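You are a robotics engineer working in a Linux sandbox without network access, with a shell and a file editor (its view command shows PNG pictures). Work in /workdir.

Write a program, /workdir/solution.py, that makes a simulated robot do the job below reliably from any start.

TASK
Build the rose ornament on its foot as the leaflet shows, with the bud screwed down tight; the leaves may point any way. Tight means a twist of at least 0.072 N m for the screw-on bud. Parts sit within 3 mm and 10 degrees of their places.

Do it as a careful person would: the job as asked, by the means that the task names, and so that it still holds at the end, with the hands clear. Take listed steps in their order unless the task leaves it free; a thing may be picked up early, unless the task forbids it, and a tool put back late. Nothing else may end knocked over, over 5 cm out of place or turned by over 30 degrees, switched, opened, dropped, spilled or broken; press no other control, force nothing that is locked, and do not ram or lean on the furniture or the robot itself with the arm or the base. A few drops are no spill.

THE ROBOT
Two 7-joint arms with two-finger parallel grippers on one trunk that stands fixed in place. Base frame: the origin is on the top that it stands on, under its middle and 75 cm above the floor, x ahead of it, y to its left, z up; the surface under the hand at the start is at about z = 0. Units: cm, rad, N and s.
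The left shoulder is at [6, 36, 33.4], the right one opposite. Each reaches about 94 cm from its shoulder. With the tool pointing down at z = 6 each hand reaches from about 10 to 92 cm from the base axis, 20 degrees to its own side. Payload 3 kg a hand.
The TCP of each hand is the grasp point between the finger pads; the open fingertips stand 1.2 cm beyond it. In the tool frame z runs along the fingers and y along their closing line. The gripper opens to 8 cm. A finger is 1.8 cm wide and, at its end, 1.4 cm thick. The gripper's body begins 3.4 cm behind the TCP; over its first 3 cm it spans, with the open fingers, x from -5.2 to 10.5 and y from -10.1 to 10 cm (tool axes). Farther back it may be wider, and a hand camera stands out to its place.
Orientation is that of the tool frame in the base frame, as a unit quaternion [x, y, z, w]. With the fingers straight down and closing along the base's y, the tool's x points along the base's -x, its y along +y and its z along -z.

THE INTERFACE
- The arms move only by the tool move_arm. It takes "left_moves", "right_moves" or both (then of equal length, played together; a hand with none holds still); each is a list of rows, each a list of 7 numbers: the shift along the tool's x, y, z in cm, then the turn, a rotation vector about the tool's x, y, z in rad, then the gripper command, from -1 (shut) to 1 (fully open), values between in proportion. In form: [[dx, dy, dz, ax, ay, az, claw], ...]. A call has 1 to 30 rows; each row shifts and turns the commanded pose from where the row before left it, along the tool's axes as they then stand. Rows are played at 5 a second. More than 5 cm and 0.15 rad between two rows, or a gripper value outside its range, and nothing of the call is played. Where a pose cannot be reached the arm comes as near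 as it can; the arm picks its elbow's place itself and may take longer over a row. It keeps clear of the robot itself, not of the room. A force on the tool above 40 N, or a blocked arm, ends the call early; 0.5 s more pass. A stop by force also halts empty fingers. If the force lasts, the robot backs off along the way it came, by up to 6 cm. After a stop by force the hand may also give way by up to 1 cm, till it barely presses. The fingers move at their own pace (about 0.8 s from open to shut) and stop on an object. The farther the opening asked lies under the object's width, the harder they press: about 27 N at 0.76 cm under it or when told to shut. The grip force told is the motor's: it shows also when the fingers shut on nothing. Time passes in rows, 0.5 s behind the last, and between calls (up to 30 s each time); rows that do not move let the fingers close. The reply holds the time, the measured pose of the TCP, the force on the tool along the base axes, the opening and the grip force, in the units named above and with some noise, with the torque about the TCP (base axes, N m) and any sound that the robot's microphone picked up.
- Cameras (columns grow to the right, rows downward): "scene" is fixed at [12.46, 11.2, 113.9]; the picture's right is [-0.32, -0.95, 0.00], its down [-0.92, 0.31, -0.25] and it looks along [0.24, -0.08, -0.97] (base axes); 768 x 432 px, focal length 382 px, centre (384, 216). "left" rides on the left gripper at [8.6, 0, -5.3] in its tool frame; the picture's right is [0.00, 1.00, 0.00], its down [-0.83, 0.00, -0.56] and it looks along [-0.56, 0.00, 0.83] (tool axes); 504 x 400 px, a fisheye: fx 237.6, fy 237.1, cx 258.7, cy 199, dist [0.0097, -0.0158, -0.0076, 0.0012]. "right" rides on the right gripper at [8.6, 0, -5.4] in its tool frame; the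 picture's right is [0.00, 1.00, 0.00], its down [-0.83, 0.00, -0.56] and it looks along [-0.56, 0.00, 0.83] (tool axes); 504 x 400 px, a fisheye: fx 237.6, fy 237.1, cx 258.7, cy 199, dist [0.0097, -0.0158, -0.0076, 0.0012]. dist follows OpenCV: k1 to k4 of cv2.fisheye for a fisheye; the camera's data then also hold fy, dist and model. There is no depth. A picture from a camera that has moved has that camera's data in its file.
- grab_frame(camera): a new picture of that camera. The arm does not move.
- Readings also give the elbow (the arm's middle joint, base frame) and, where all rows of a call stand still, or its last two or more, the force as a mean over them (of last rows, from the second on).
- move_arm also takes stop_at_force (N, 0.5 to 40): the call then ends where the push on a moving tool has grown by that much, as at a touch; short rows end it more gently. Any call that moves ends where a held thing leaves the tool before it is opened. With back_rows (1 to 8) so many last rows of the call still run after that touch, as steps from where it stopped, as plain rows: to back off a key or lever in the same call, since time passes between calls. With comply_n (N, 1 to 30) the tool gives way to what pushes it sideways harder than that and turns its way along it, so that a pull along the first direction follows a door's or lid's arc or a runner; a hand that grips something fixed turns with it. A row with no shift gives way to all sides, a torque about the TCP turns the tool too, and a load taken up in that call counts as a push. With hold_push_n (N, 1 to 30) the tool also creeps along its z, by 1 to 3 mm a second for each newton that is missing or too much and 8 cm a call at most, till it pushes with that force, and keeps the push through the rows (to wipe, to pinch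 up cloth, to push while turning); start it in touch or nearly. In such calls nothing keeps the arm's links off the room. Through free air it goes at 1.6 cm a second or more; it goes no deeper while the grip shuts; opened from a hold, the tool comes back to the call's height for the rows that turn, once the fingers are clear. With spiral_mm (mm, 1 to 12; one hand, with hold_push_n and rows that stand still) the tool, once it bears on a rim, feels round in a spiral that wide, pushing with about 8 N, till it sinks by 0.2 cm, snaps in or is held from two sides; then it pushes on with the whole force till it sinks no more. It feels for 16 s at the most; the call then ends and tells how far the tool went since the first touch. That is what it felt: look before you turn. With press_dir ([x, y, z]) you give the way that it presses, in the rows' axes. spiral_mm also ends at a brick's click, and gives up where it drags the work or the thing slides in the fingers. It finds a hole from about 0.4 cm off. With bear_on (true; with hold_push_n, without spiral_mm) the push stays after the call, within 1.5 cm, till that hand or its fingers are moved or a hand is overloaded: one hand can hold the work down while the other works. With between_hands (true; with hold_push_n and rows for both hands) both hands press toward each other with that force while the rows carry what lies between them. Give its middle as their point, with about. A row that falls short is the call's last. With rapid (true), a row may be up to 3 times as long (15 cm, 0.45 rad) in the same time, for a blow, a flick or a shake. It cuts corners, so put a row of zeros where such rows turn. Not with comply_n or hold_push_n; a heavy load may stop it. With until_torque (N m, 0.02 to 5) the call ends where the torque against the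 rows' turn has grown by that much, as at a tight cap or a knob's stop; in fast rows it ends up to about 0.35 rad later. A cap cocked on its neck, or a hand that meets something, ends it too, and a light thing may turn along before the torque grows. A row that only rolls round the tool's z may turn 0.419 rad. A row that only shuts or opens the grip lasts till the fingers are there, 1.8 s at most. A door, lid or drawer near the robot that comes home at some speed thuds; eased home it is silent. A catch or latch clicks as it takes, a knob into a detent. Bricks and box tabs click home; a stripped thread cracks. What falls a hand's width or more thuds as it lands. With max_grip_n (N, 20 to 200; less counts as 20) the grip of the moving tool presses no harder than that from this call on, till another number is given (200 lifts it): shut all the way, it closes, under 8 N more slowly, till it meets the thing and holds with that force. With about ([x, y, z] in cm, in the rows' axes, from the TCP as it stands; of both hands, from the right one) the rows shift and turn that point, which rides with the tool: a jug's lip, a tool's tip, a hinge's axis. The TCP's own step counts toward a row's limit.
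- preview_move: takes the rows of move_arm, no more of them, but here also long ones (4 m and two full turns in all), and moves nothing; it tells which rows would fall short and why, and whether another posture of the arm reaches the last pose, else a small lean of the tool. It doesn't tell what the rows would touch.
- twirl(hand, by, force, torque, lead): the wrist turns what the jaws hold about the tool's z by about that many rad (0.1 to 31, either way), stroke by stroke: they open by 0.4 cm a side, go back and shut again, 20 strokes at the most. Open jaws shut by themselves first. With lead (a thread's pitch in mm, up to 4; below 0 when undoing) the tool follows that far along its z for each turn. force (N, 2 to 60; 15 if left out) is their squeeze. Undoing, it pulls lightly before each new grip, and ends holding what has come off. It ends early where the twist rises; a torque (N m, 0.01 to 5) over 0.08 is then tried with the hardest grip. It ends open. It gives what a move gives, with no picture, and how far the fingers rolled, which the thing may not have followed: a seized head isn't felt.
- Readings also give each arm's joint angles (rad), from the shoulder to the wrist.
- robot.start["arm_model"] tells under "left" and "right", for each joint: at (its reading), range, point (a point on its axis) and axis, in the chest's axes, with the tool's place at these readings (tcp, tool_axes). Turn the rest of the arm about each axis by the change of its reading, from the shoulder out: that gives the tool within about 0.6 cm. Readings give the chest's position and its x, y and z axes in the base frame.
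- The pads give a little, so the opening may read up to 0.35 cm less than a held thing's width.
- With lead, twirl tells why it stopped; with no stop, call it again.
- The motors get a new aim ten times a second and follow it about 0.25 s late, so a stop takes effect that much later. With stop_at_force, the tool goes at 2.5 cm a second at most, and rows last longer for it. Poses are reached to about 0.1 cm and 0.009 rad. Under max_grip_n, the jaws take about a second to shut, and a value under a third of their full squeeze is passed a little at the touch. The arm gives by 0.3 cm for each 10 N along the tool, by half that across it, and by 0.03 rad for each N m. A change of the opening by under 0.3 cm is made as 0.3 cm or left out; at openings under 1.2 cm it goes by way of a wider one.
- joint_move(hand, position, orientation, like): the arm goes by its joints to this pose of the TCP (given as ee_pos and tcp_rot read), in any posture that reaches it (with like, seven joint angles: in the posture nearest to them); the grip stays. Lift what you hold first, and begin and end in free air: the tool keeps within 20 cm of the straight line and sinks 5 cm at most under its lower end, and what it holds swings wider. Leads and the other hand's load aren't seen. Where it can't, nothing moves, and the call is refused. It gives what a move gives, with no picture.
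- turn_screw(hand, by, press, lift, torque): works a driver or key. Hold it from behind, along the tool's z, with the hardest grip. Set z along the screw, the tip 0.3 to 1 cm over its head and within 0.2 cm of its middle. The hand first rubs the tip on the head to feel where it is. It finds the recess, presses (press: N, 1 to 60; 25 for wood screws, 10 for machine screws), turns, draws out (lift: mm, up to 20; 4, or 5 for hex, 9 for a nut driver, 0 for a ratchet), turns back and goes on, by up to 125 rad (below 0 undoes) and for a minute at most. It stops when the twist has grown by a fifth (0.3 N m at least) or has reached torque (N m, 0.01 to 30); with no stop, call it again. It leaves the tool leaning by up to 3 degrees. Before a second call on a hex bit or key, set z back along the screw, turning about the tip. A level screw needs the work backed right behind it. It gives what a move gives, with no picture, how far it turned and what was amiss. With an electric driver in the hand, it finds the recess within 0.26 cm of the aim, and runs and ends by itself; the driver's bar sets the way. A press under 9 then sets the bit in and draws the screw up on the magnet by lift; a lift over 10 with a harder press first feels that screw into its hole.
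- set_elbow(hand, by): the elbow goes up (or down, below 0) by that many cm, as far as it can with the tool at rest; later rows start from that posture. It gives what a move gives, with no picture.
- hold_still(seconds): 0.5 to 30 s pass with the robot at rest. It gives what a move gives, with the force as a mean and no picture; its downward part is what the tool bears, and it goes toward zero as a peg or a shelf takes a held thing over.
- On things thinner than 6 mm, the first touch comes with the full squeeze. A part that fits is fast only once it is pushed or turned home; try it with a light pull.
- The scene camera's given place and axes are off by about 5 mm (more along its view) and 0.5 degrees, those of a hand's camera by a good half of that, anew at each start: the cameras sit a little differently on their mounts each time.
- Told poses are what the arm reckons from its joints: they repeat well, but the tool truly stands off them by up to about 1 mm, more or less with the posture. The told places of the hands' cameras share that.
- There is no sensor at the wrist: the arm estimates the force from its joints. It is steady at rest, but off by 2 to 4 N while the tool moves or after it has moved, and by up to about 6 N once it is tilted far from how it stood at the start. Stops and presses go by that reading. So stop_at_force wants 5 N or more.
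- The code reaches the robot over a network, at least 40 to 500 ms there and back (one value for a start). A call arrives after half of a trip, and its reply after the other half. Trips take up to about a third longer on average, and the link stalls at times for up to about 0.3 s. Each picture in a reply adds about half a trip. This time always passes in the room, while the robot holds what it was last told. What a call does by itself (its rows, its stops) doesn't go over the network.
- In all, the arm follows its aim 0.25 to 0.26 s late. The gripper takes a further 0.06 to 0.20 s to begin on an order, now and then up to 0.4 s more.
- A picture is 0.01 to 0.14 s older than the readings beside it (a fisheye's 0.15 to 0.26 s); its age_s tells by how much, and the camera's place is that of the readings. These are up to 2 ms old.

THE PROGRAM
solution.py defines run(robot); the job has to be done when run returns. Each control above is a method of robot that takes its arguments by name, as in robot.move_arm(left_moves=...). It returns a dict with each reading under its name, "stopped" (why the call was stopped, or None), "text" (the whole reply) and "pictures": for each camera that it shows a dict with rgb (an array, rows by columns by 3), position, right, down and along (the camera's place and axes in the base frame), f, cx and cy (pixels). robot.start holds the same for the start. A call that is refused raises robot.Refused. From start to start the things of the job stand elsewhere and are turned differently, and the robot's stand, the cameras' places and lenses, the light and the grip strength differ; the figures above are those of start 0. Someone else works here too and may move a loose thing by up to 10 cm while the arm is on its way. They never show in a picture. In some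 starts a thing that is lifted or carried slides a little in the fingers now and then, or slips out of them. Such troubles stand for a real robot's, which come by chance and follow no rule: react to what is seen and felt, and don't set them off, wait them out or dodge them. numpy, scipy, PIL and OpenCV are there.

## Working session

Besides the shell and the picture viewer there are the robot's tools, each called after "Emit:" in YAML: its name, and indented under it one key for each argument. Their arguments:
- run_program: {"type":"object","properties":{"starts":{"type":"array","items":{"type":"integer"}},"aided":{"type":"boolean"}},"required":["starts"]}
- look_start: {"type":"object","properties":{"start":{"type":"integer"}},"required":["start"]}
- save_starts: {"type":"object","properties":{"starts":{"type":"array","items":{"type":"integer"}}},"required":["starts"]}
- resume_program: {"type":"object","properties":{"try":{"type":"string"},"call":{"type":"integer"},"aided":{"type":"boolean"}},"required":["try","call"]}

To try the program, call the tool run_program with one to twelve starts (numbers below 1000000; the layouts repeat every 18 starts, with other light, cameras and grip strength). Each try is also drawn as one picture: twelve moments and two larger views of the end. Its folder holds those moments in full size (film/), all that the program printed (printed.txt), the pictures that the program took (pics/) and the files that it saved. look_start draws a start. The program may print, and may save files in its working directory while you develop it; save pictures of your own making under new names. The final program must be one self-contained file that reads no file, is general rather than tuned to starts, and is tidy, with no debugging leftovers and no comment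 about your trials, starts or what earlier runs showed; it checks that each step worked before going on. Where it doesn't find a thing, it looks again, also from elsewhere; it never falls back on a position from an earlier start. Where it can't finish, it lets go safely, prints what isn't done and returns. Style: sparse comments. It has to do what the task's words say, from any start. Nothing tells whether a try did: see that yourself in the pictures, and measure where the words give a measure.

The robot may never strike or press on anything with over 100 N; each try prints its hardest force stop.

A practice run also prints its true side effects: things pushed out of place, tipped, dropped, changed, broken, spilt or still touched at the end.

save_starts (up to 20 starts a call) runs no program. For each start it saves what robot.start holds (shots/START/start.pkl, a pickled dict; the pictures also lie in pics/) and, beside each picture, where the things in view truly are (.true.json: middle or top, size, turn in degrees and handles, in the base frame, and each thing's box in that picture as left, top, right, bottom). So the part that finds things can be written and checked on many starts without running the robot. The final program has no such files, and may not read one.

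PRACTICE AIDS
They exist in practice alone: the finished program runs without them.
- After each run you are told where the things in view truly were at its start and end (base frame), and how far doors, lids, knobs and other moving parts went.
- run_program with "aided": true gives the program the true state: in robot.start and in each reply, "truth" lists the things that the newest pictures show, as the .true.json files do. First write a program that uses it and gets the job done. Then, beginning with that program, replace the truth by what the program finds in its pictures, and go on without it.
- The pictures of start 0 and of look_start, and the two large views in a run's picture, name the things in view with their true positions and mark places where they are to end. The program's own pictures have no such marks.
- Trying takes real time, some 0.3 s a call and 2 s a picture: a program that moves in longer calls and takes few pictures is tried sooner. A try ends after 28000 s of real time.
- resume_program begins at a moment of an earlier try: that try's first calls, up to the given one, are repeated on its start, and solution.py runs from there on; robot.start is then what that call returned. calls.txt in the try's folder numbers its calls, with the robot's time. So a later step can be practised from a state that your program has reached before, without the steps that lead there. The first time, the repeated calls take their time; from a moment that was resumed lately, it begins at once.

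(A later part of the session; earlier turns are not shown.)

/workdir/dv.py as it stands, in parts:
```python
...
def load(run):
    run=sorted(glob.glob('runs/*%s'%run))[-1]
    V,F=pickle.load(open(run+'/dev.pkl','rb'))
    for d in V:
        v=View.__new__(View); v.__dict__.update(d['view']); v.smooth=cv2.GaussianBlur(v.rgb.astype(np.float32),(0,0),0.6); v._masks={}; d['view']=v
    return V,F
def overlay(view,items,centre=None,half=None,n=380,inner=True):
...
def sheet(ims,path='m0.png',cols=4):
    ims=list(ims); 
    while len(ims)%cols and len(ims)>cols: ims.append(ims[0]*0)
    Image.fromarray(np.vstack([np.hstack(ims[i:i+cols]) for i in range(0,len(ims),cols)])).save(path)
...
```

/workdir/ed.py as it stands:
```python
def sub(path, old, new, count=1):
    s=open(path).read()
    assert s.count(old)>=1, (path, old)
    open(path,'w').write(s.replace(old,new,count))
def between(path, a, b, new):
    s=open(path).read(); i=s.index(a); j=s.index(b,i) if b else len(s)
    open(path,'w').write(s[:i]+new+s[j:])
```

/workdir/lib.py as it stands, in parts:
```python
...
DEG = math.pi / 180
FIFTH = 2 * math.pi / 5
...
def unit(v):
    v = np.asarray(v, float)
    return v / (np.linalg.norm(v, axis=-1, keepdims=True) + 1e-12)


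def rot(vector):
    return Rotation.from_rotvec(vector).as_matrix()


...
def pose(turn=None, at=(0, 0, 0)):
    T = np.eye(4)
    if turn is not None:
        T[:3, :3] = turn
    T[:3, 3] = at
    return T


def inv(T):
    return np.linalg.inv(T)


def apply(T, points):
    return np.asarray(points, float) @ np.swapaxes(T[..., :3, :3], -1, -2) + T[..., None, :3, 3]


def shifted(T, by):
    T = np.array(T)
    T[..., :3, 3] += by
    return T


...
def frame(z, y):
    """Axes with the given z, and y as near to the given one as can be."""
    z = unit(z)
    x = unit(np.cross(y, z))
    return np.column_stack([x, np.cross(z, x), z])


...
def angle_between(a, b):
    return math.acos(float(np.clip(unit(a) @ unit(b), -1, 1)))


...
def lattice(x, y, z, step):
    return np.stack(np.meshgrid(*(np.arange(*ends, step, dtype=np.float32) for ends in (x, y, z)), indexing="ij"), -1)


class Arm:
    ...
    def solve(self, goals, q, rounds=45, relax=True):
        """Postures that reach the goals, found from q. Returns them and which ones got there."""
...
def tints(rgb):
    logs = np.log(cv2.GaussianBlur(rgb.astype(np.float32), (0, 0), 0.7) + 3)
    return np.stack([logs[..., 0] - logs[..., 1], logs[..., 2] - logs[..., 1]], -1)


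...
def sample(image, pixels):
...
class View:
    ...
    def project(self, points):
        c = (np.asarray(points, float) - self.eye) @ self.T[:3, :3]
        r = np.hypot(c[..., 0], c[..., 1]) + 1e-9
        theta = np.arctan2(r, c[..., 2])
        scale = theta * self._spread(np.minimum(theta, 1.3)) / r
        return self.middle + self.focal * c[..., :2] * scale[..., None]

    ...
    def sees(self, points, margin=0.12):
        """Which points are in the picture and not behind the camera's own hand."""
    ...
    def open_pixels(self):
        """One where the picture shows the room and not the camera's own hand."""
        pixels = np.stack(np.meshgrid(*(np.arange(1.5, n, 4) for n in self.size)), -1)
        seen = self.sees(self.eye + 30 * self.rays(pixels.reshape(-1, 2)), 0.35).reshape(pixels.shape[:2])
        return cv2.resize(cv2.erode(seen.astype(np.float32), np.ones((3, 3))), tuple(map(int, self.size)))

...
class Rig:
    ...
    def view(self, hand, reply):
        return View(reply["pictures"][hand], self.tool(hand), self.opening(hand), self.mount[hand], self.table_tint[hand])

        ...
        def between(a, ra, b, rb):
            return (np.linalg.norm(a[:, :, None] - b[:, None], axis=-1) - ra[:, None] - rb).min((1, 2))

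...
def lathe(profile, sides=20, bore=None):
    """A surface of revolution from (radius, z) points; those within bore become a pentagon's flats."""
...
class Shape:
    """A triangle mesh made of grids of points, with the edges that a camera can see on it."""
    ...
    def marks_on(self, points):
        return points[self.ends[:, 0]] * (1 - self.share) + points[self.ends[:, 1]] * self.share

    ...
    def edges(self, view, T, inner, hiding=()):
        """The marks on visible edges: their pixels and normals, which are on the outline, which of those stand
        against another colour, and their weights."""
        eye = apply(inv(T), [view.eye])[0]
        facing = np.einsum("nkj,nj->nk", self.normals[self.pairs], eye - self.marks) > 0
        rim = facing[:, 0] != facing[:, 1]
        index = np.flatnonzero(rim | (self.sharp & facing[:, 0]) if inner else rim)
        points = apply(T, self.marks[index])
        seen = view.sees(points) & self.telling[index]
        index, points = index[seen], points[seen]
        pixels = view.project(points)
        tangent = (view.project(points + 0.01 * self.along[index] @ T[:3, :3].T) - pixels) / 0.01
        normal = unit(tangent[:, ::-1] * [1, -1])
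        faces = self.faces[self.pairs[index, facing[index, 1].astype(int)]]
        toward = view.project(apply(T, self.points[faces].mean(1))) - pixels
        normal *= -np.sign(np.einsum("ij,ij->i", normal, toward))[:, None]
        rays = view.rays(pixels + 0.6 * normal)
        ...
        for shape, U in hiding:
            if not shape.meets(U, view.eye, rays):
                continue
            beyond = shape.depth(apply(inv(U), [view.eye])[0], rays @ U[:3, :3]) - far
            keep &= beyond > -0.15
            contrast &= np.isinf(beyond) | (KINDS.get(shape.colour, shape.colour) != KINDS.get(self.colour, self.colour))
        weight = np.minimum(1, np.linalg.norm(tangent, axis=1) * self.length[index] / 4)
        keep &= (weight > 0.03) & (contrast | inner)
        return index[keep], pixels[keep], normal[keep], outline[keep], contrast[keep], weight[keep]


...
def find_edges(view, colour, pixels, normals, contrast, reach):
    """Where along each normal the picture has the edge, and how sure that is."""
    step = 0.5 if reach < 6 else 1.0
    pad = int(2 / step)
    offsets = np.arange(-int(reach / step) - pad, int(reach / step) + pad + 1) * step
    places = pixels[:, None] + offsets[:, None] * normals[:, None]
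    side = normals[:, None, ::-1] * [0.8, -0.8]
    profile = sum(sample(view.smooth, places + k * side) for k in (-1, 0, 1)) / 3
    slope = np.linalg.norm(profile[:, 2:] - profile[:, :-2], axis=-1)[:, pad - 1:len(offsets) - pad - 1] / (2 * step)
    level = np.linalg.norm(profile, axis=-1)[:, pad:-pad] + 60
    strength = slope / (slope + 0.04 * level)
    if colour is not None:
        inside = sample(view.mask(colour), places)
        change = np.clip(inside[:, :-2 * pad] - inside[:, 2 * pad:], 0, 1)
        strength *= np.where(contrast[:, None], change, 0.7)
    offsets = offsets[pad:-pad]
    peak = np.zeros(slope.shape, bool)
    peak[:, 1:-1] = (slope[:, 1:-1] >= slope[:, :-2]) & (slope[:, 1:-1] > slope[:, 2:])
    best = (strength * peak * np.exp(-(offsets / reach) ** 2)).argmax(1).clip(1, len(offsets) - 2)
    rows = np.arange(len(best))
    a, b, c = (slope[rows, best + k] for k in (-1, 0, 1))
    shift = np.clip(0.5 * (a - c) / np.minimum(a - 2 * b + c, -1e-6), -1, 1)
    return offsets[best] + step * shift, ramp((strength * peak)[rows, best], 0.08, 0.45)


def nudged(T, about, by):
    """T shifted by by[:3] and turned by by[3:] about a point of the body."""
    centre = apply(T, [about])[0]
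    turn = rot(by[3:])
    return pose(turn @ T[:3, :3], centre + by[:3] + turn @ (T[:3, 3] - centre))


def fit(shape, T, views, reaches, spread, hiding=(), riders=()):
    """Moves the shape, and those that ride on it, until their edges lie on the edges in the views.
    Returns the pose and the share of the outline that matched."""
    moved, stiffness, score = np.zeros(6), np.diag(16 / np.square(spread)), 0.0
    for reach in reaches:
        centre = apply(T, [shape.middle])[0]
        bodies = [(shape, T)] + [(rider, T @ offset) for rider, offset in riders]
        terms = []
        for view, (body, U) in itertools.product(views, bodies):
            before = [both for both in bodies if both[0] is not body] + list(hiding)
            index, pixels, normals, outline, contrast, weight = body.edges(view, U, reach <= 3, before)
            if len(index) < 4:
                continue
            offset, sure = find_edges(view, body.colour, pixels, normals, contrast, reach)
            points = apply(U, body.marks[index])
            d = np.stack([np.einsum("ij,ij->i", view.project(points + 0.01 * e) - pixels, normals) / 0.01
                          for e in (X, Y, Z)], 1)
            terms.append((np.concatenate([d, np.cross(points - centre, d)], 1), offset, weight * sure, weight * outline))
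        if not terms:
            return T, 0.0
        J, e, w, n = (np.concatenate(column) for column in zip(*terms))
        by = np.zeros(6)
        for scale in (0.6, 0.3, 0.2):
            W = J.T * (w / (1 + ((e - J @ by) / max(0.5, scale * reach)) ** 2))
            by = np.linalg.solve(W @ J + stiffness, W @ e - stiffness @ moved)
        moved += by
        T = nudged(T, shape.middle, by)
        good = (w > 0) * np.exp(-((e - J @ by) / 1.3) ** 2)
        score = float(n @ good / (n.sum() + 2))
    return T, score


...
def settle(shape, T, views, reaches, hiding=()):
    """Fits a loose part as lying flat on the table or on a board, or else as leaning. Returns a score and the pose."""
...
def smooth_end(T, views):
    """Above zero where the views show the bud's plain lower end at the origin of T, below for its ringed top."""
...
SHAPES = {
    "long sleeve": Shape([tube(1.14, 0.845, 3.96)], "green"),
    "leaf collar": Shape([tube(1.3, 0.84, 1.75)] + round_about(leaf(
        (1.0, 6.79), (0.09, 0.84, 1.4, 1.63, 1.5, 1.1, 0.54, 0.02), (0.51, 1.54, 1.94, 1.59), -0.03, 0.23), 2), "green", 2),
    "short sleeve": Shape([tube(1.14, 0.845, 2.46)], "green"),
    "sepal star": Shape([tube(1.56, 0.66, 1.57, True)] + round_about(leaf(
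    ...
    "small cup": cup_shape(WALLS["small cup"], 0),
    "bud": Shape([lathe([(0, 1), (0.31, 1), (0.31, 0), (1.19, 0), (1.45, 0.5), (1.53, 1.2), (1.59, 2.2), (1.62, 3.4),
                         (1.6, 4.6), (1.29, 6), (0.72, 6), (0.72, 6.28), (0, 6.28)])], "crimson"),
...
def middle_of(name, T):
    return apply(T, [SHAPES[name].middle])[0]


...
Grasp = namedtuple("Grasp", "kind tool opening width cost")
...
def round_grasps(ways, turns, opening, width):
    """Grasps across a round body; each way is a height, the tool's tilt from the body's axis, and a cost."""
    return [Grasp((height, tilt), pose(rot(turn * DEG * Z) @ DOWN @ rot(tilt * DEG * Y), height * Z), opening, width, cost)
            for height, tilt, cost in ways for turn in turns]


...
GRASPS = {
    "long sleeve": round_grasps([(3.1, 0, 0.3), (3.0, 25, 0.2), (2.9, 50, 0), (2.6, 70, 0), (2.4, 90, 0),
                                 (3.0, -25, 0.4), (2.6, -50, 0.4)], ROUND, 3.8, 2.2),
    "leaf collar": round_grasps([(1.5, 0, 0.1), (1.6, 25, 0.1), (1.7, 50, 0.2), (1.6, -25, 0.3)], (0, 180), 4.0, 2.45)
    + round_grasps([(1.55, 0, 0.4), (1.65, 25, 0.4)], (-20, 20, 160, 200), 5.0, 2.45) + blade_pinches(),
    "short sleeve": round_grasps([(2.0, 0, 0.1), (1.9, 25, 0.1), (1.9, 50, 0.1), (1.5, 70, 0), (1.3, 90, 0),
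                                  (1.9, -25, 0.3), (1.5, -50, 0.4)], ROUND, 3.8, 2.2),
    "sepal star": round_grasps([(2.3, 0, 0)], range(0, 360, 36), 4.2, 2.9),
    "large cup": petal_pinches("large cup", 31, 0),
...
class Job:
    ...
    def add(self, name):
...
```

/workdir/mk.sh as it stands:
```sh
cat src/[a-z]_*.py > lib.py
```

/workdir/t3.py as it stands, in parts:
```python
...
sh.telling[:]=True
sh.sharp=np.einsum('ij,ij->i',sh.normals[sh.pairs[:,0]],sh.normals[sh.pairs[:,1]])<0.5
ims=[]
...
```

View /workdir/m0.png

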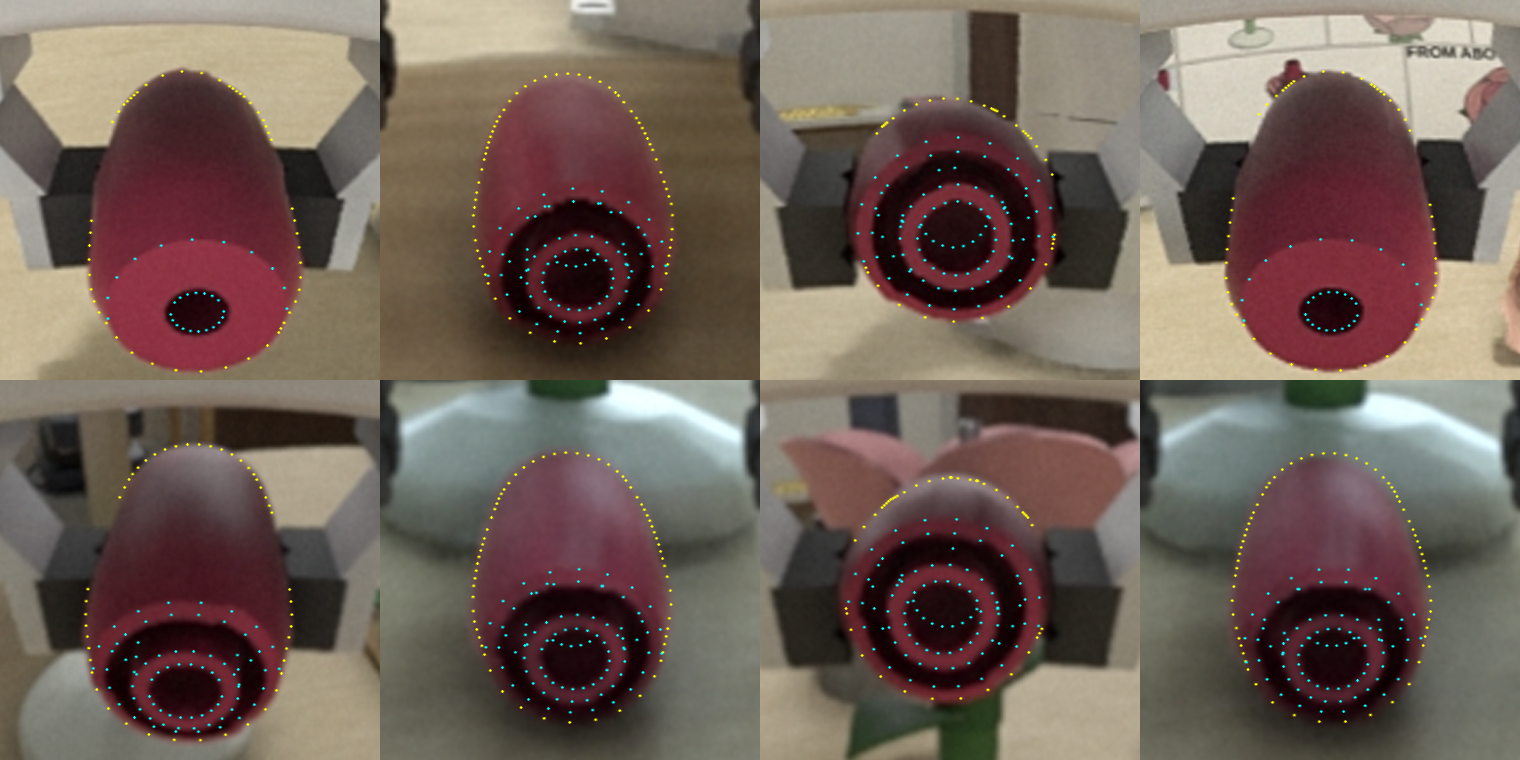

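```bash
cd /workdir && cp lib.py lib_old.py && python3 - <<'EOF'
from ed import *
sub('src/e_shape.py','''their pixels and normals, which are on the outline, which of those stand
        against another colour, and their weights."""
        eye = apply(inv(T), [view.eye])[0]
''','''their pixels and normals, which of them have to show, how much each
        should stand against another colour, and their weights. Close by, finer edges count and colours less."""
        eye = apply(inv(T), [view.eye])[0]
        close = inner and np.linalg.norm(eye - self.middle) < 14
''')
sub('src/e_shape.py','seen = view.sees(points) & self.telling[index]','seen = view.sees(points) & (self.telling[index] | close)')
sub('src/e_shape.py','''        return index[keep], pixels[keep], normal[keep], outline[keep], contrast[keep], weight[keep]''',
'''        due = outline | (rim[index] & close)
        return index[keep], pixels[keep], normal[keep], due[keep], contrast[keep] * (0.6 if close else 1), weight[keep]''')
sub('src/f_fit.py','strength *= np.where(contrast[:, None], change, 0.7)','strength *= 0.7 + contrast[:, None] * (change - 0.7)')
sub('src/f_fit.py','normals, outline, contrast, weight = body','normals, due, contrast, weight = body')
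sub('src/f_fit.py','weight * sure, weight * outline))','weight * sure, weight * due))')
sub('src/f_fit.py','''        good = (w > 0) * np.exp(-((e - J @ by) / 1.3) ** 2)''','''        slack = np.maximum(1.3, 0.07 * np.linalg.norm(J[:, :3], axis=1))
        good = (w > 0) * np.exp(-((e - J @ by) / slack) ** 2)''')
between('src/g_parts.py','    "bud": Shape','    "foot"','''    "bud": Shape([lathe([(0, 1), (0.41, 1), (0.41, 0), (1.19, 0), (1.45, 0.5), (1.53, 1.2), (1.59, 2.2), (1.62, 3.4),
                         (1.6, 4.6), (1.29, 6), (1.09, 6), (1.09, 4), (0.72, 4), (0.72, 6.28), (0.52, 6.28), (0.52, 4),
                         (0, 4)])], "crimson"),
''')
sub('src/i_grasp.py','''round_grasps([(2.3, 0, 0)], range(0, 360, 36), 4.2, 2.9)''','sepal_wedges()')
sub('src/i_grasp.py','''ROUND =''','''def sepal_wedges():
    """Grasps with one finger on a sepal's tip and the other between the two sepals opposite."""
    grasps = []
    for side, tilt, k in itertools.product((1, -1), (0, 20, -20), range(5)):
        tool = pose(frame(-Z, side * X) @ rot(tilt * DEG * Y), (0.66, 0, 1.6))
        tool = shifted(tool, 0.45 * math.tan(tilt * DEG) * side * Y)
        grasps.append(Grasp((side, tilt), pose(rot((k + 0.5) * FIFTH * Z)) @ tool, 8.0, 6.45, abs(tilt) / 15))
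    return grasps


ROUND =''')
EOF
./mk.sh; cat > t4.py <<'EOF'
import sys
from dv import *
import lib, lib_old
from collections import defaultdict
for g in GRASPS['sepal star'][::5]:
    z=g.tool[:3,2]; p=g.tool[:3,3]; print(g.kind, p+z*(1.15-p[2])/z[2])
R=defaultdict(list)
def err(name,T,t):
    sh=SHAPES[name]; c=middle_of(name,T)
    if sh.fold==5:
        Rz=rot(t['yaw']*DEG*Z); p=apply(T,sh.points)@Rz; c=Rz@((p.min(0)+p.max(0))/2)
    return c-t['centre']
rng=np.random.default_rng(0)
for run in ('018_start0','020_start36','020_start52'):
    V,F=load(run); seen=set()
    for who,name,T,vs,sc in F:
        if not who.startswith(('in_hand','take')) or vs[0] in seen or sc==0: continue
        seen.add(vs[0]); v=V[vs[0]]['view']; t=V[vs[0]]['truth'][name]
        if 'thread' in who and rng.random()<.6: continue
        row=[]
        for L in (lib_old,lib):
            sh=L.SHAPES[name]
            U,s=L.fit(sh,T,[v],(14, 9, 6, 3, 2, 2), (0.8, 0.8, 0.8, 0.3, 0.3, 0.3))
            N,sn=L.fit(sh,shifted(T,3.0*unit(v.T[:3,:2]@rng.normal(size=2))),[v],(8,5,3,2,2),(0.3, 0.3, 0.04, 0.01, 0.01, 0.1))
            e=err(name,U,t)
            row+=[s,sn,np.hypot(*e[:2]),abs(e[2]),abs(math.degrees(angle_between(U[:3,2],Z))-t['tilt'])]
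        R[name,who[:4]].append(row)
for k,r in sorted(R.items()):
    r=np.array(r)
    print('%-22s n%2d'%(' '.join(k),len(r)),*['| min %.2f med %.2f neg %.2f xy %.2f/%.2f z %.2f tilt %.1f'%(a[:,0].min(),np.median(a[:,0]),a[:,1].max(),np.median(a[:,2]),a[:,2].max(),np.median(a[:,3]),np.median(a[:,4])) for a in (r[:,:5],r[:,5:])])
EOF
python3 t4.py
```

```text
(1, 0) [0.53 0.39 1.15]
(1, 20) [0.34 0.65 1.15]
(1, -20) [0.73 0.12 1.15]
(-1, 0) [0.53 0.39 1.15]
(-1, 20) [0.73 0.12 1.15]
(-1, -20) [0.34 0.65 1.15]
bud in_h               n29 | min 0.19 med 0.42 neg 0.09 xy 0.10/0.29 z 0.14 tilt 1.7 | min 0.46 med 0.69 neg 0.56 xy 0.10/0.26 z 0.22 tilt 4.5
bud take               n33 | min 0.47 med 0.70 neg 0.07 xy 0.09/0.24 z 0.05 tilt 0.9 | min 0.44 med 0.72 neg 0.41 xy 0.10/0.23 z 0.05 tilt 0.7
large cup in_h         n 6 | min 0.52 med 0.76 neg 0.03 xy 0.14/0.60 z 0.06 tilt 0.3 | min 0.67 med 0.82 neg 0.28 xy 0.14/0.60 z 0.06 tilt 0.3
large cup take         n 3 | min 0.63 med 0.66 neg 0.04 xy 0.08/0.59 z 0.04 tilt 0.4 | min 0.63 med 0.66 neg 0.02 xy 0.08/0.59 z 0.04 tilt 0.4
leaf collar in_h       n 8 | min 0.84 med 0.87 neg 0.06 xy 0.06/0.25 z 0.05 tilt 0.3 | min 0.90 med 0.92 neg 0.43 xy 0.06/0.25 z 0.04 tilt 0.2
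leaf collar take       n 4 | min 0.86 med 0.88 neg 0.03 xy 0.11/0.19 z 0.04 tilt 0.6 | min 0.90 med 0.90 neg 0.23 xy 0.11/0.19 z 0.04 tilt 0.6
long sleeve in_h       n 6 | min 0.80 med 0.84 neg 0.00 xy 0.05/0.10 z 0.10 tilt 0.8 | min 0.85 med 0.89 neg 0.36 xy 0.05/0.07 z 0.12 tilt 0.5
long sleeve take       n 3 | min 0.84 med 0.84 neg 0.00 xy 0.09/0.11 z 0.10 tilt 0.6 | min 0.84 med 0.86 neg 0.19 xy 0.09/0.10 z 0.05 tilt 0.6
medium cup in_h        n 6 | min 0.65 med 0.82 neg 0.03 xy 0.07/0.18 z 0.05 tilt 0.2 | min 0.83 med 0.90 neg 0.28 xy 0.07/0.18 z 0.05 tilt 0.2
medium cup take        n 3 | min 0.85 med 0.89 neg 0.03 xy 0.08/0.16 z 0.09 tilt 0.4 | min 0.85 med 0.89 neg 0.01 xy 0.08/0.16 z 0.09 tilt 0.4
sepal star in_h        n12 | min 0.81 med 0.87 neg 0.07 xy 0.12/0.27 z 0.02 tilt 0.5 | min 0.86 med 0.89 neg 0.40 xy 0.12/0.27 z 0.02 tilt 0.5
sepal star take        n 5 | min 0.82 med 0.86 neg 0.05 xy 0.10/0.13 z 0.03 tilt 0.5 | min 0.88 med 0.90 neg 0.32 xy 0.09/0.14 z 0.03 tilt 0.5
short sleeve in_h      n 9 | min 0.58 med 0.82 neg 0.07 xy 0.07/0.13 z 0.05 tilt 0.8 | min 0.58 med 0.89 neg 0.36 xy 0.09/0.19 z 0.08 tilt 0.4
short sleeve take      n 4 | min 0.82 med 0.86 neg 0.00 xy 0.10/0.14 z 0.05 tilt 0.9 | min 0.78 med 0.86 neg 0.19 xy 0.11/0.14 z 0.05 tilt 0.6
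small cup in_h         n 6 | min 0.79 med 0.81 neg 0.04 xy 0.17/0.22 z 0.06 tilt 0.5 | min 0.84 med 0.86 neg 0.40 xy 0.17/0.21 z 0.06 tilt 0.5
small cup take         n 3 | min 0.81 med 0.85 neg 0.03 xy 0.13/0.19 z 0.02 tilt 0.6 | min 0.81 med 0.85 neg 0.02 xy 0.13/0.19 z 0.02 tilt 0.6
```

```bash
cd /workdir && cat > t5.py <<'EOF'
from dv import *
from scipy.sparse import lil_matrix
prof=np.array([(0, 1), (0.41, 1), (0.41, 0), (1.19, 0), (1.45, 0.5), (1.53, 1.2), (1.59, 2.2), (1.62, 3.4),(1.6, 4.6), (1.29, 6), (1.09, 6), (1.09, 4), (0.72, 4), (0.72, 6.28), (0.52, 6.28), (0.52, 4),(0, 4)],float)
# parameter -> list of (row, col)
P=[[(1,0),(2,0)],[(3,0)],[(4,0)],[(4,1)],[(5,0)],[(6,0)],[(7,0)],[(8,0)],[(8,1)],[(9,0)],[(9,1),(10,1)],[(10,0),(11,0)],[(12,0),(13,0)],[(13,1),(14,1)],[(14,0),(15,0)]]
def make(p):
    sh=Shape([lathe(p,40)],'crimson'); sh.sharp=np.einsum('ij,ij->i',sh.normals[sh.pairs[:,0]],sh.normals[sh.pairs[:,1]])<0.5; return sh
obs=[]
for run in ('018_start0','020_start36','020_start52'):
    V,F=load(run); seen=set()
    for who,name,T,vs,sc in F:
        if name!='bud' or not who.startswith(('in_hand','take')) or vs[0] in seen: continue
        seen.add(vs[0]); t=V[vs[0]]['truth'][name]
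        obs.append([V[vs[0]]['view'],T,t,who])
p0=prof.copy()
for it in range(5):
    sh=make(prof); A=np.zeros((len(P),)*2); b=np.zeros(len(P)); S=[]; tl=[]
    for o in obs:
        v,T,t,who=o
        # set the true tilt
        a=T[:3,2]; want=unit(a*[1,1,0])*math.sin(t['tilt']*DEG)+Z*math.cos(t['tilt']*DEG)
        T=nudged(T,sh.middle,np.r_[0,0,0,np.cross(a,want)])
        T,s=fit(sh,T,[v],(5,3,2),(.3,.3,.3,.01,.01,.1)); o[1]=T; S.append(s)
        idx,px,nr,due,con,w=sh.edges(v,T,True)
        e,sure=find_edges(v,'crimson',px,nr,con,3)
        pts=apply(T,sh.marks[idx]); c=apply(T,[sh.middle])[0]
        d=np.stack([np.einsum('ij,ij->i',v.project(pts+.01*k)-px,nr)/.01 for k in (X,Y,Z)],1)
        Jp=np.concatenate([d,np.cross(pts-c,d)],1)
        Js=[]
        for par in P:
            q=prof.copy()
            for r_,c_ in par: q[r_,c_]+=.01
            m=sh.marks_on(lathe(q,40).reshape(-1,3))[idx]
            Js.append(np.einsum('ij,ij->i',v.project(apply(T,m))-px,nr)/.01)
        Js=np.array(Js).T; W=w*sure/(1+(e/1.0)**2)
        H=(Jp.T*W)@Jp+np.diag(1/np.square([.3,.3,.3,.003,.003,.1])); B=(Jp.T*W)@Js
        A+=(Js.T*W)@Js-B.T@np.linalg.solve(H,B); b+=(Js.T*W)@e-B.T@np.linalg.solve(H,(Jp.T*W)@e)
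    cur=np.array([prof[par[0]]-p0[par[0]] for par in P]); lam=np.full(len(P),300.); lam[6]=1e6
    dx=np.linalg.solve(A+np.diag(lam),b-lam*cur)
    for par,x in zip(P,dx):
        for k in par: prof[k]+=x
    print(it,'score min %.2f med %.2f'%(min(S),np.median(S)),dx)
print([tuple(np.round(x,2).tolist()) for x in prof])
sh=make(prof)
order=np.argsort(S)
ims=[]
for i in list(order[:12:2])+list(order[-2:]):
    v,T,t,who=obs[i]; ims.append(overlay(v,[(sh,T)],middle_of('bud',T),3.2)); print(who,S[i],middle_of('bud',T)-t['centre'])
sheet(ims)
EOF
python3 t5.py
```

```text
0 score min 0.46 med 0.74 [ 0.01  0.01  0.03  0.06  0.01  0.   -0.   -0.03  0.08  0.01 -0.    0.   -0.   -0.   -0.03]
1 score min 0.54 med 0.78 [ 0.    0.01  0.02  0.03  0.01  0.   -0.   -0.01  0.02  0.01  0.01  0.    0.    0.01 -0.01]
2 score min 0.54 med 0.79 [ 0.    0.    0.    0.    0.    0.   -0.    0.   -0.    0.    0.01  0.    0.    0.01 -0.  ]
3 score min 0.54 med 0.79 [ 0.    0.    0.    0.    0.    0.    0.    0.   -0.01  0.    0.01  0.    0.    0.01  0.  ]
4 score min 0.53 med 0.79 [0.   0.   0.   0.   0.   0.   0.   0.   0.01 0.   0.01 0.   0.   0.01 0.  ]
[(0.0, 1.0), (0.43, 1.0), (0.43, 0.0), (1.22, 0.0), (1.5, 0.59), (1.55, 1.2), (1.6, 2.2), (1.62, 3.4), (1.56, 4.7), (1.31, 6.04), (1.1, 6.04), (1.1, 4.0), (0.72, 4.0), (0.72, 6.31), (0.48, 6.31), (0.48, 4.0), (0.0, 4.0)]
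take<add<step 0.5288490741937023 [ 0.01 -0.03  0.02]
take<shift<step 0.5649001344981578 [-0.   -0.1  -0.09]
take<add<step 0.5979682436119167 [ 0.03 -0.04  0.03]
take<add<step 0.6125495021679536 [-0.01 -0.09  0.  ]
take<add<step 0.6291140038694094 [ 0.04 -0.05  0.  ]
in_hand<take<shift 0.6654455717212306 [ 0.07 -0.09  0.04]
in_hand<take<shift 0.9215814598359269 [ 0.02  0.03 -0.08]
in_hand<take<shift 0.9297356799444536 [ 0.1   0.06 -0.07]
```

View /workdir/m0.png

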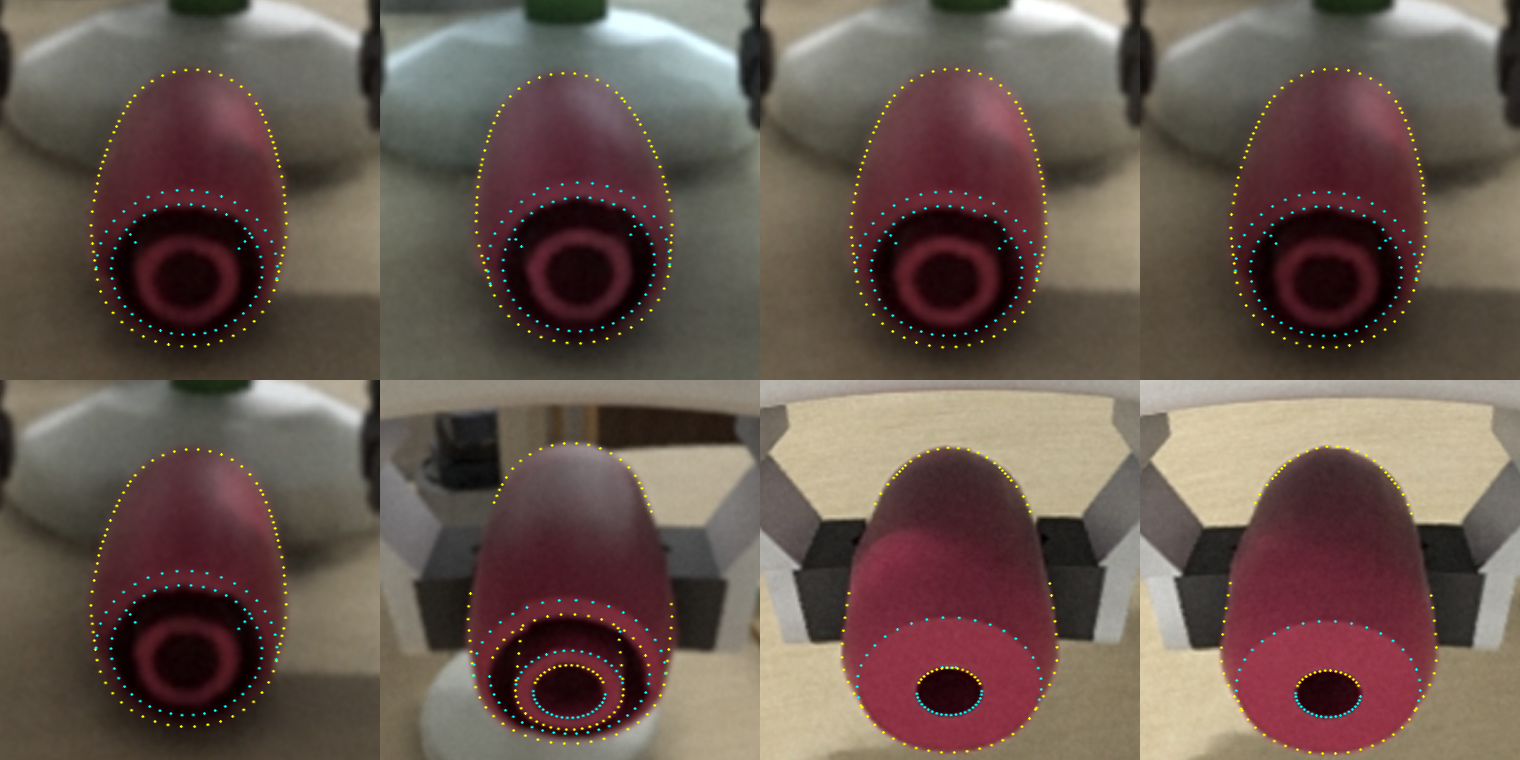

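```bash
cd /workdir && python3 - <<'EOF'
from ed import *
between('src/g_parts.py','    "bud": Shape','    "foot"','''    "bud": Shape([lathe([(0, 1), (0.43, 1), (0.43, 0), (1.22, 0), (1.5, 0.59), (1.55, 1.2), (1.6, 2.2), (1.62, 3.4),
                         (1.56, 4.7), (1.31, 6.04), (1.1, 6.04), (1.1, 4), (0.72, 4), (0.72, 6.3), (0.48, 6.3), (0.48, 4),
                         (0, 4)], 30)], "crimson"),
''')
sub('src/e_shape.py','eye - self.middle) < 14','eye - self.middle) < 16')
EOF
./mk.sh; cat > t6.py <<'EOF'
from dv import *
sh=SHAPES['bud']
for run in ('020_start36','020_start52'):
    V,F=load(run); seen=set()
    for k,(who,name,T,vs,sc) in enumerate(F):
        if name!='bud' or not who.startswith('inspect') or vs[0] in seen: continue
        seen.add(vs[0]); views=[V[i]['view'] for i in vs]
        ends=[settle(sh,U,views,(4,3,2,2)) for U in (T,T@pose(rot(math.pi*X),6.15*Z))]
        nxt=next((f for f in F[k:] if f[0].startswith('take') ),None)
        print(run[-2:],k,middle_of('bud',T),'old %.2f %.2f'%(sc,F[k+1][4]),*['| %s %.2f ev %.2f'%(e[1][:2,2],e[0],smooth_end(e[1],views)) for e in ends], 'taken as',nxt[2][:2,2] if nxt and nxt[1]=='bud' else '')
EOF
python3 t6.py
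```

```text
36 4 [ 21.54 -15.     2.42] old 0.85 0.89 | [0.14 0.99] 0.82 ev -0.20 | [-0.14 -0.99] 0.83 ev 0.13 taken as [-0.15 -0.99]
36 142 [ 45.11 -24.22   1.6 ] old 0.73 0.73 | [-0.15 -0.99] 0.69 ev 0.08 | [0.15 0.99] 0.68 ev -0.20 taken as [-0.14 -0.99]
36 145 [ 45.1  -24.26   1.6 ] old 0.77 0.78 | [-0.14 -0.99] 0.74 ev 0.11 | [0.15 0.99] 0.72 ev -0.20 taken as [-0.14 -0.99]
36 153 [ 39.1  -20.06   1.95] old 0.87 0.82 | [ 0.94 -0.13] 0.87 ev 0.15 | [-0.94  0.13] 0.82 ev 0.00 taken as [ 0.95 -0.14]
36 156 [ 39.1  -20.06   1.96] old 0.85 0.80 | [ 0.94 -0.14] 0.85 ev 0.13 | [-0.94  0.13] 0.80 ev 0.00 taken as [ 0.95 -0.14]
36 166 [ 39.   -20.19   2.1 ] old 0.75 0.74 | [ 0.93 -0.15] 0.72 ev 0.11 | [-0.94  0.14] 0.73 ev 0.00 taken as [ 0.94 -0.15]
36 169 [ 39.02 -20.17   2.1 ] old 0.74 0.69 | [ 0.93 -0.16] 0.72 ev 0.14 | [-0.94  0.16] 0.70 ev 0.00 taken as [ 0.94 -0.15]
36 181 [ 38.92 -20.32   2.11] old 0.77 0.75 | [ 0.93 -0.16] 0.73 ev 0.14 | [-0.93  0.15] 0.74 ev 0.00 taken as [ 0.94 -0.15]
36 184 [ 38.94 -20.3    2.06] old 0.77 0.70 | [ 0.93 -0.14] 0.75 ev 0.15 | [-0.93  0.16] 0.73 ev 0.00 taken as [ 0.94 -0.15]
36 196 [ 38.86 -20.35   2.21] old 0.71 0.69 | [ 0.92 -0.17] 0.68 ev 0.12 | [-0.93  0.17] 0.68 ev 0.00 taken as [ 0.93 -0.15]
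36 199 [ 38.88 -20.31   2.05] old 0.73 0.71 | [ 0.92 -0.16] 0.70 ev 0.16 | [-0.93  0.14] 0.67 ev 0.00 taken as [ 0.93 -0.15]
36 207 [31.9  21.67  2.51] old 0.75 0.74 | [ 0.99 -0.16] 0.73 ev 0.06 | [-0.99  0.17] 0.71 ev -0.18 taken as [ 0.99 -0.16]
36 214 [31.9  21.64  2.54] old 0.72 0.72 | [ 0.99 -0.17] 0.70 ev 0.08 | [-0.99  0.16] 0.69 ev -0.20 taken as [ 0.99 -0.15]
36 224 [31.8  21.1   2.52] old 0.76 0.75 | [ 0.98 -0.17] 0.70 ev 0.04 | [-0.99  0.16] 0.71 ev -0.20 taken as [ 0.99 -0.16]
36 234 [31.72 20.97  2.47] old 0.78 0.77 | [ 0.98 -0.2 ] 0.73 ev 0.13 | [-0.98  0.18] 0.74 ev -0.20 taken as [ 0.98 -0.19]
36 244 [31.66 20.93  2.4 ] old 0.72 0.74 | [ 0.97 -0.23] 0.69 ev 0.09 | [-0.98  0.2 ] 0.72 ev -0.20 taken as [ 0.98 -0.2 ]
52 4 [31.14 -2.1   1.62] old 0.81 0.80 | [ 0.95 -0.32] 0.79 ev -0.20 | [-0.95  0.31] 0.77 ev -0.18 taken as [ 0.95 -0.31]
52 12 [31.22 -1.62  1.62] old 0.77 0.75 | [ 0.95 -0.31] 0.74 ev -0.14 | [-0.95  0.31] 0.72 ev -0.20 taken as [ 0.95 -0.31]
52 29 [30.67 -3.19  1.62] old 0.84 0.80 | [ 0.95 -0.32] 0.79 ev -0.20 | [-0.95  0.31] 0.78 ev -0.20 taken as [ 0.95 -0.31]
52 37 [30.09 -4.83  1.62] old 0.82 0.80 | [ 0.95 -0.32] 0.78 ev -0.14 | [-0.94  0.32] 0.75 ev -0.20 taken as [ 0.95 -0.33]
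52 60 [29.92 -5.04  1.39] old 0.77 0.78 | [ 0.94 -0.33] 0.74 ev -0.08 | [-0.94  0.33] 0.77 ev -0.20 taken as [ 0.94 -0.34]
52 66 [29.96 -4.95  1.52] old 0.75 0.76 | [ 0.94 -0.33] 0.71 ev -0.07 | [-0.94  0.34] 0.73 ev -0.20 taken as [ 0.94 -0.34]
52 99 [30.   -4.96  1.62] old 0.79 0.79 | [ 0.94 -0.33] 0.76 ev -0.06 | [-0.94  0.34] 0.74 ev -0.18 taken as [ 0.94 -0.35]
52 106 [30.03 -4.98  1.61] old 0.78 0.78 | [ 0.94 -0.34] 0.73 ev -0.05 | [-0.94  0.34] 0.74 ev -0.20 taken as 
52 123 [29.92 -4.94  1.46] old 0.80 0.81 | [ 0.94 -0.34] 0.77 ev 0.00 | [-0.94  0.33] 0.80 ev -0.20 taken as [ 0.94 -0.34]
52 131 [29.92 -4.93  1.48] old 0.79 0.82 | [ 0.94 -0.34] 0.76 ev 0.00 | [-0.94  0.33] 0.79 ev -0.20 taken as [ 0.94 -0.34]
52 153 [29.93 -4.99  1.5 ] old 0.84 0.83 | [ 0.95 -0.32] 0.77 ev 0.00 | [-0.95  0.32] 0.82 ev -0.20 taken as [ 0.95 -0.32]
52 163 [30.02 -5.02  1.59] old 0.82 0.82 | [ 0.95 -0.33] 0.75 ev 0.00 | [-0.95  0.32] 0.80 ev -0.20 taken as [ 0.94 -0.33]
52 196 [29.79 -5.13  1.34] old 0.80 0.83 | [ 0.94 -0.34] 0.76 ev 0.00 | [-0.94  0.35] 0.81 ev -0.20 taken as [ 0.94 -0.34]
52 204 [29.94 -5.02  1.57] old 0.83 0.81 | [ 0.94 -0.33] 0.77 ev 0.00 | [-0.94  0.32] 0.80 ev -0.20 taken as [ 0.94 -0.33]
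52 230 [29.98 -5.11  1.6 ] old 0.82 0.80 | [ 0.94 -0.34] 0.78 ev 0.00 | [-0.94  0.33] 0.78 ev -0.20 taken as [ 0.94 -0.35]
52 240 [29.94 -5.16  1.57] old 0.79 0.80 | [ 0.94 -0.33] 0.73 ev 0.00 | [-0.95  0.31] 0.76 ev -0.20 taken as [ 0.94 -0.33]
52 247 [29.88 -5.19  1.56] old 0.80 0.80 | [ 0.94 -0.34] 0.76 ev 0.00 | [-0.94  0.33] 0.78 ev -0.20 taken as [ 0.94 -0.34]
52 256 [29.88 -5.16  1.56] old 0.81 0.82 | [ 0.95 -0.32] 0.77 ev 0.00 | [-0.95  0.32] 0.79 ev -0.20 taken as [ 0.94 -0.34]
52 267 [29.87 -5.19  1.56] old 0.81 0.82 | [ 0.94 -0.33] 0.78 ev 0.00 | [-0.94  0.33] 0.80 ev -0.20 taken as [ 0.94 -0.34]
52 275 [29.83 -5.21  1.57] old 0.83 0.82 | [ 0.94 -0.34] 0.78 ev 0.00 | [-0.94  0.33] 0.81 ev -0.20 taken as [ 0.94 -0.34]
52 285 [29.77 -5.17  1.56] old 0.82 0.83 | [ 0.94 -0.34] 0.77 ev 0.00 | [-0.94  0.33] 0.82 ev -0.20 taken as [ 0.94 -0.34]
52 295 [29.82 -5.15  1.55] old 0.82 0.82 | [ 0.94 -0.34] 0.77 ev 0.00 | [-0.94  0.33] 0.80 ev -0.20 taken as [ 0.94 -0.35]
52 303 [29.8  -5.16  1.53] old 0.82 0.81 | [ 0.94 -0.34] 0.76 ev 0.00 | [-0.94  0.33] 0.80 ev -0.20 taken as [ 0.94 -0.35]
52 313 [29.75 -5.18  1.56] old 0.83 0.83 | [ 0.94 -0.35] 0.79 ev 0.00 | [-0.94  0.33] 0.81 ev -0.20 taken as [ 0.94 -0.34]
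```

```bash
cd /workdir && grep -a -B6 "no clear way" runs/020_start52/log.txt | cut -c1-160; cat > t7.py <<'EOF'
from dv import *
ims=[]
for run in ('020_start36','020_start52'):
    V,F=load(run); views=[d['view'] for d in V[:8]]
    cells=lattice((10,66),(-60,60),(0.4,1),0.5)[:,:,0]
    st=[]
    for v in views:
        b=sample(tints(v.rgb)-v.table_tint,v.project(cells)); ok=sample(v.open_pixels(),v.project(cells))>.9
        st.append(np.where(ok[...,None],b,np.nan))
    m=np.nan_to_num(np.nanmedian(st,0),nan=1)
    print(m[34,40],m[34,176],m[60,120])
    im=np.clip(128+m[...,[0,1,1]]*[300,300,300],0,255).astype(np.uint8)[::-1,::-1]
    ims.append(cv2.resize(im,None,fx=3,fy=3,interpolation=0))
Image.fromarray(np.hstack(ims)).save('m0.png')
EOF
python3 t7.py 2>/dev/null
```

```text
   fit#173 best_rest<inspect medium cup v[177, 178] 0.91 moved 0.11/1.2 err [ 0.1  -0.02  0.02] tilt 0/0 dyaw -0
   fit#174 best_rest<inspect medium cup v[177, 178] 0.92 moved 0.11/22.7 err [ 0.1  -0.01  0.02] tilt 0/0 dyaw -0
   fit#175 best_rest<inspect medium cup v[177, 178] 0.27 moved 1.44/16.5 err [ 0.94 -1.19  0.05] tilt 97/0 dyaw -27
   fit#176 best_rest<inspect medium cup v[177, 178] 0.23 moved 1.35/8.4 err [ 0.98 -1.47  0.37] tilt 91/0 dyaw -13
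   fit#177 best_rest<inspect medium cup v[177, 178] 0.19 moved 1.63/22.9 err [ 0.45 -1.41  1.04] tilt 76/0 dyaw 3
take medium cup: left kind (1, 0) hover 15 q [1.19 0.65 0.   1.74 0.14 0.37 1.31]
Trouble: no clear way for the left arm
[ 0.07 -0.13] [ 0.07 -0.14] [0.1  0.05]
[ 0.08 -0.13] [ 0.08 -0.13] [0.06 0.04]
```

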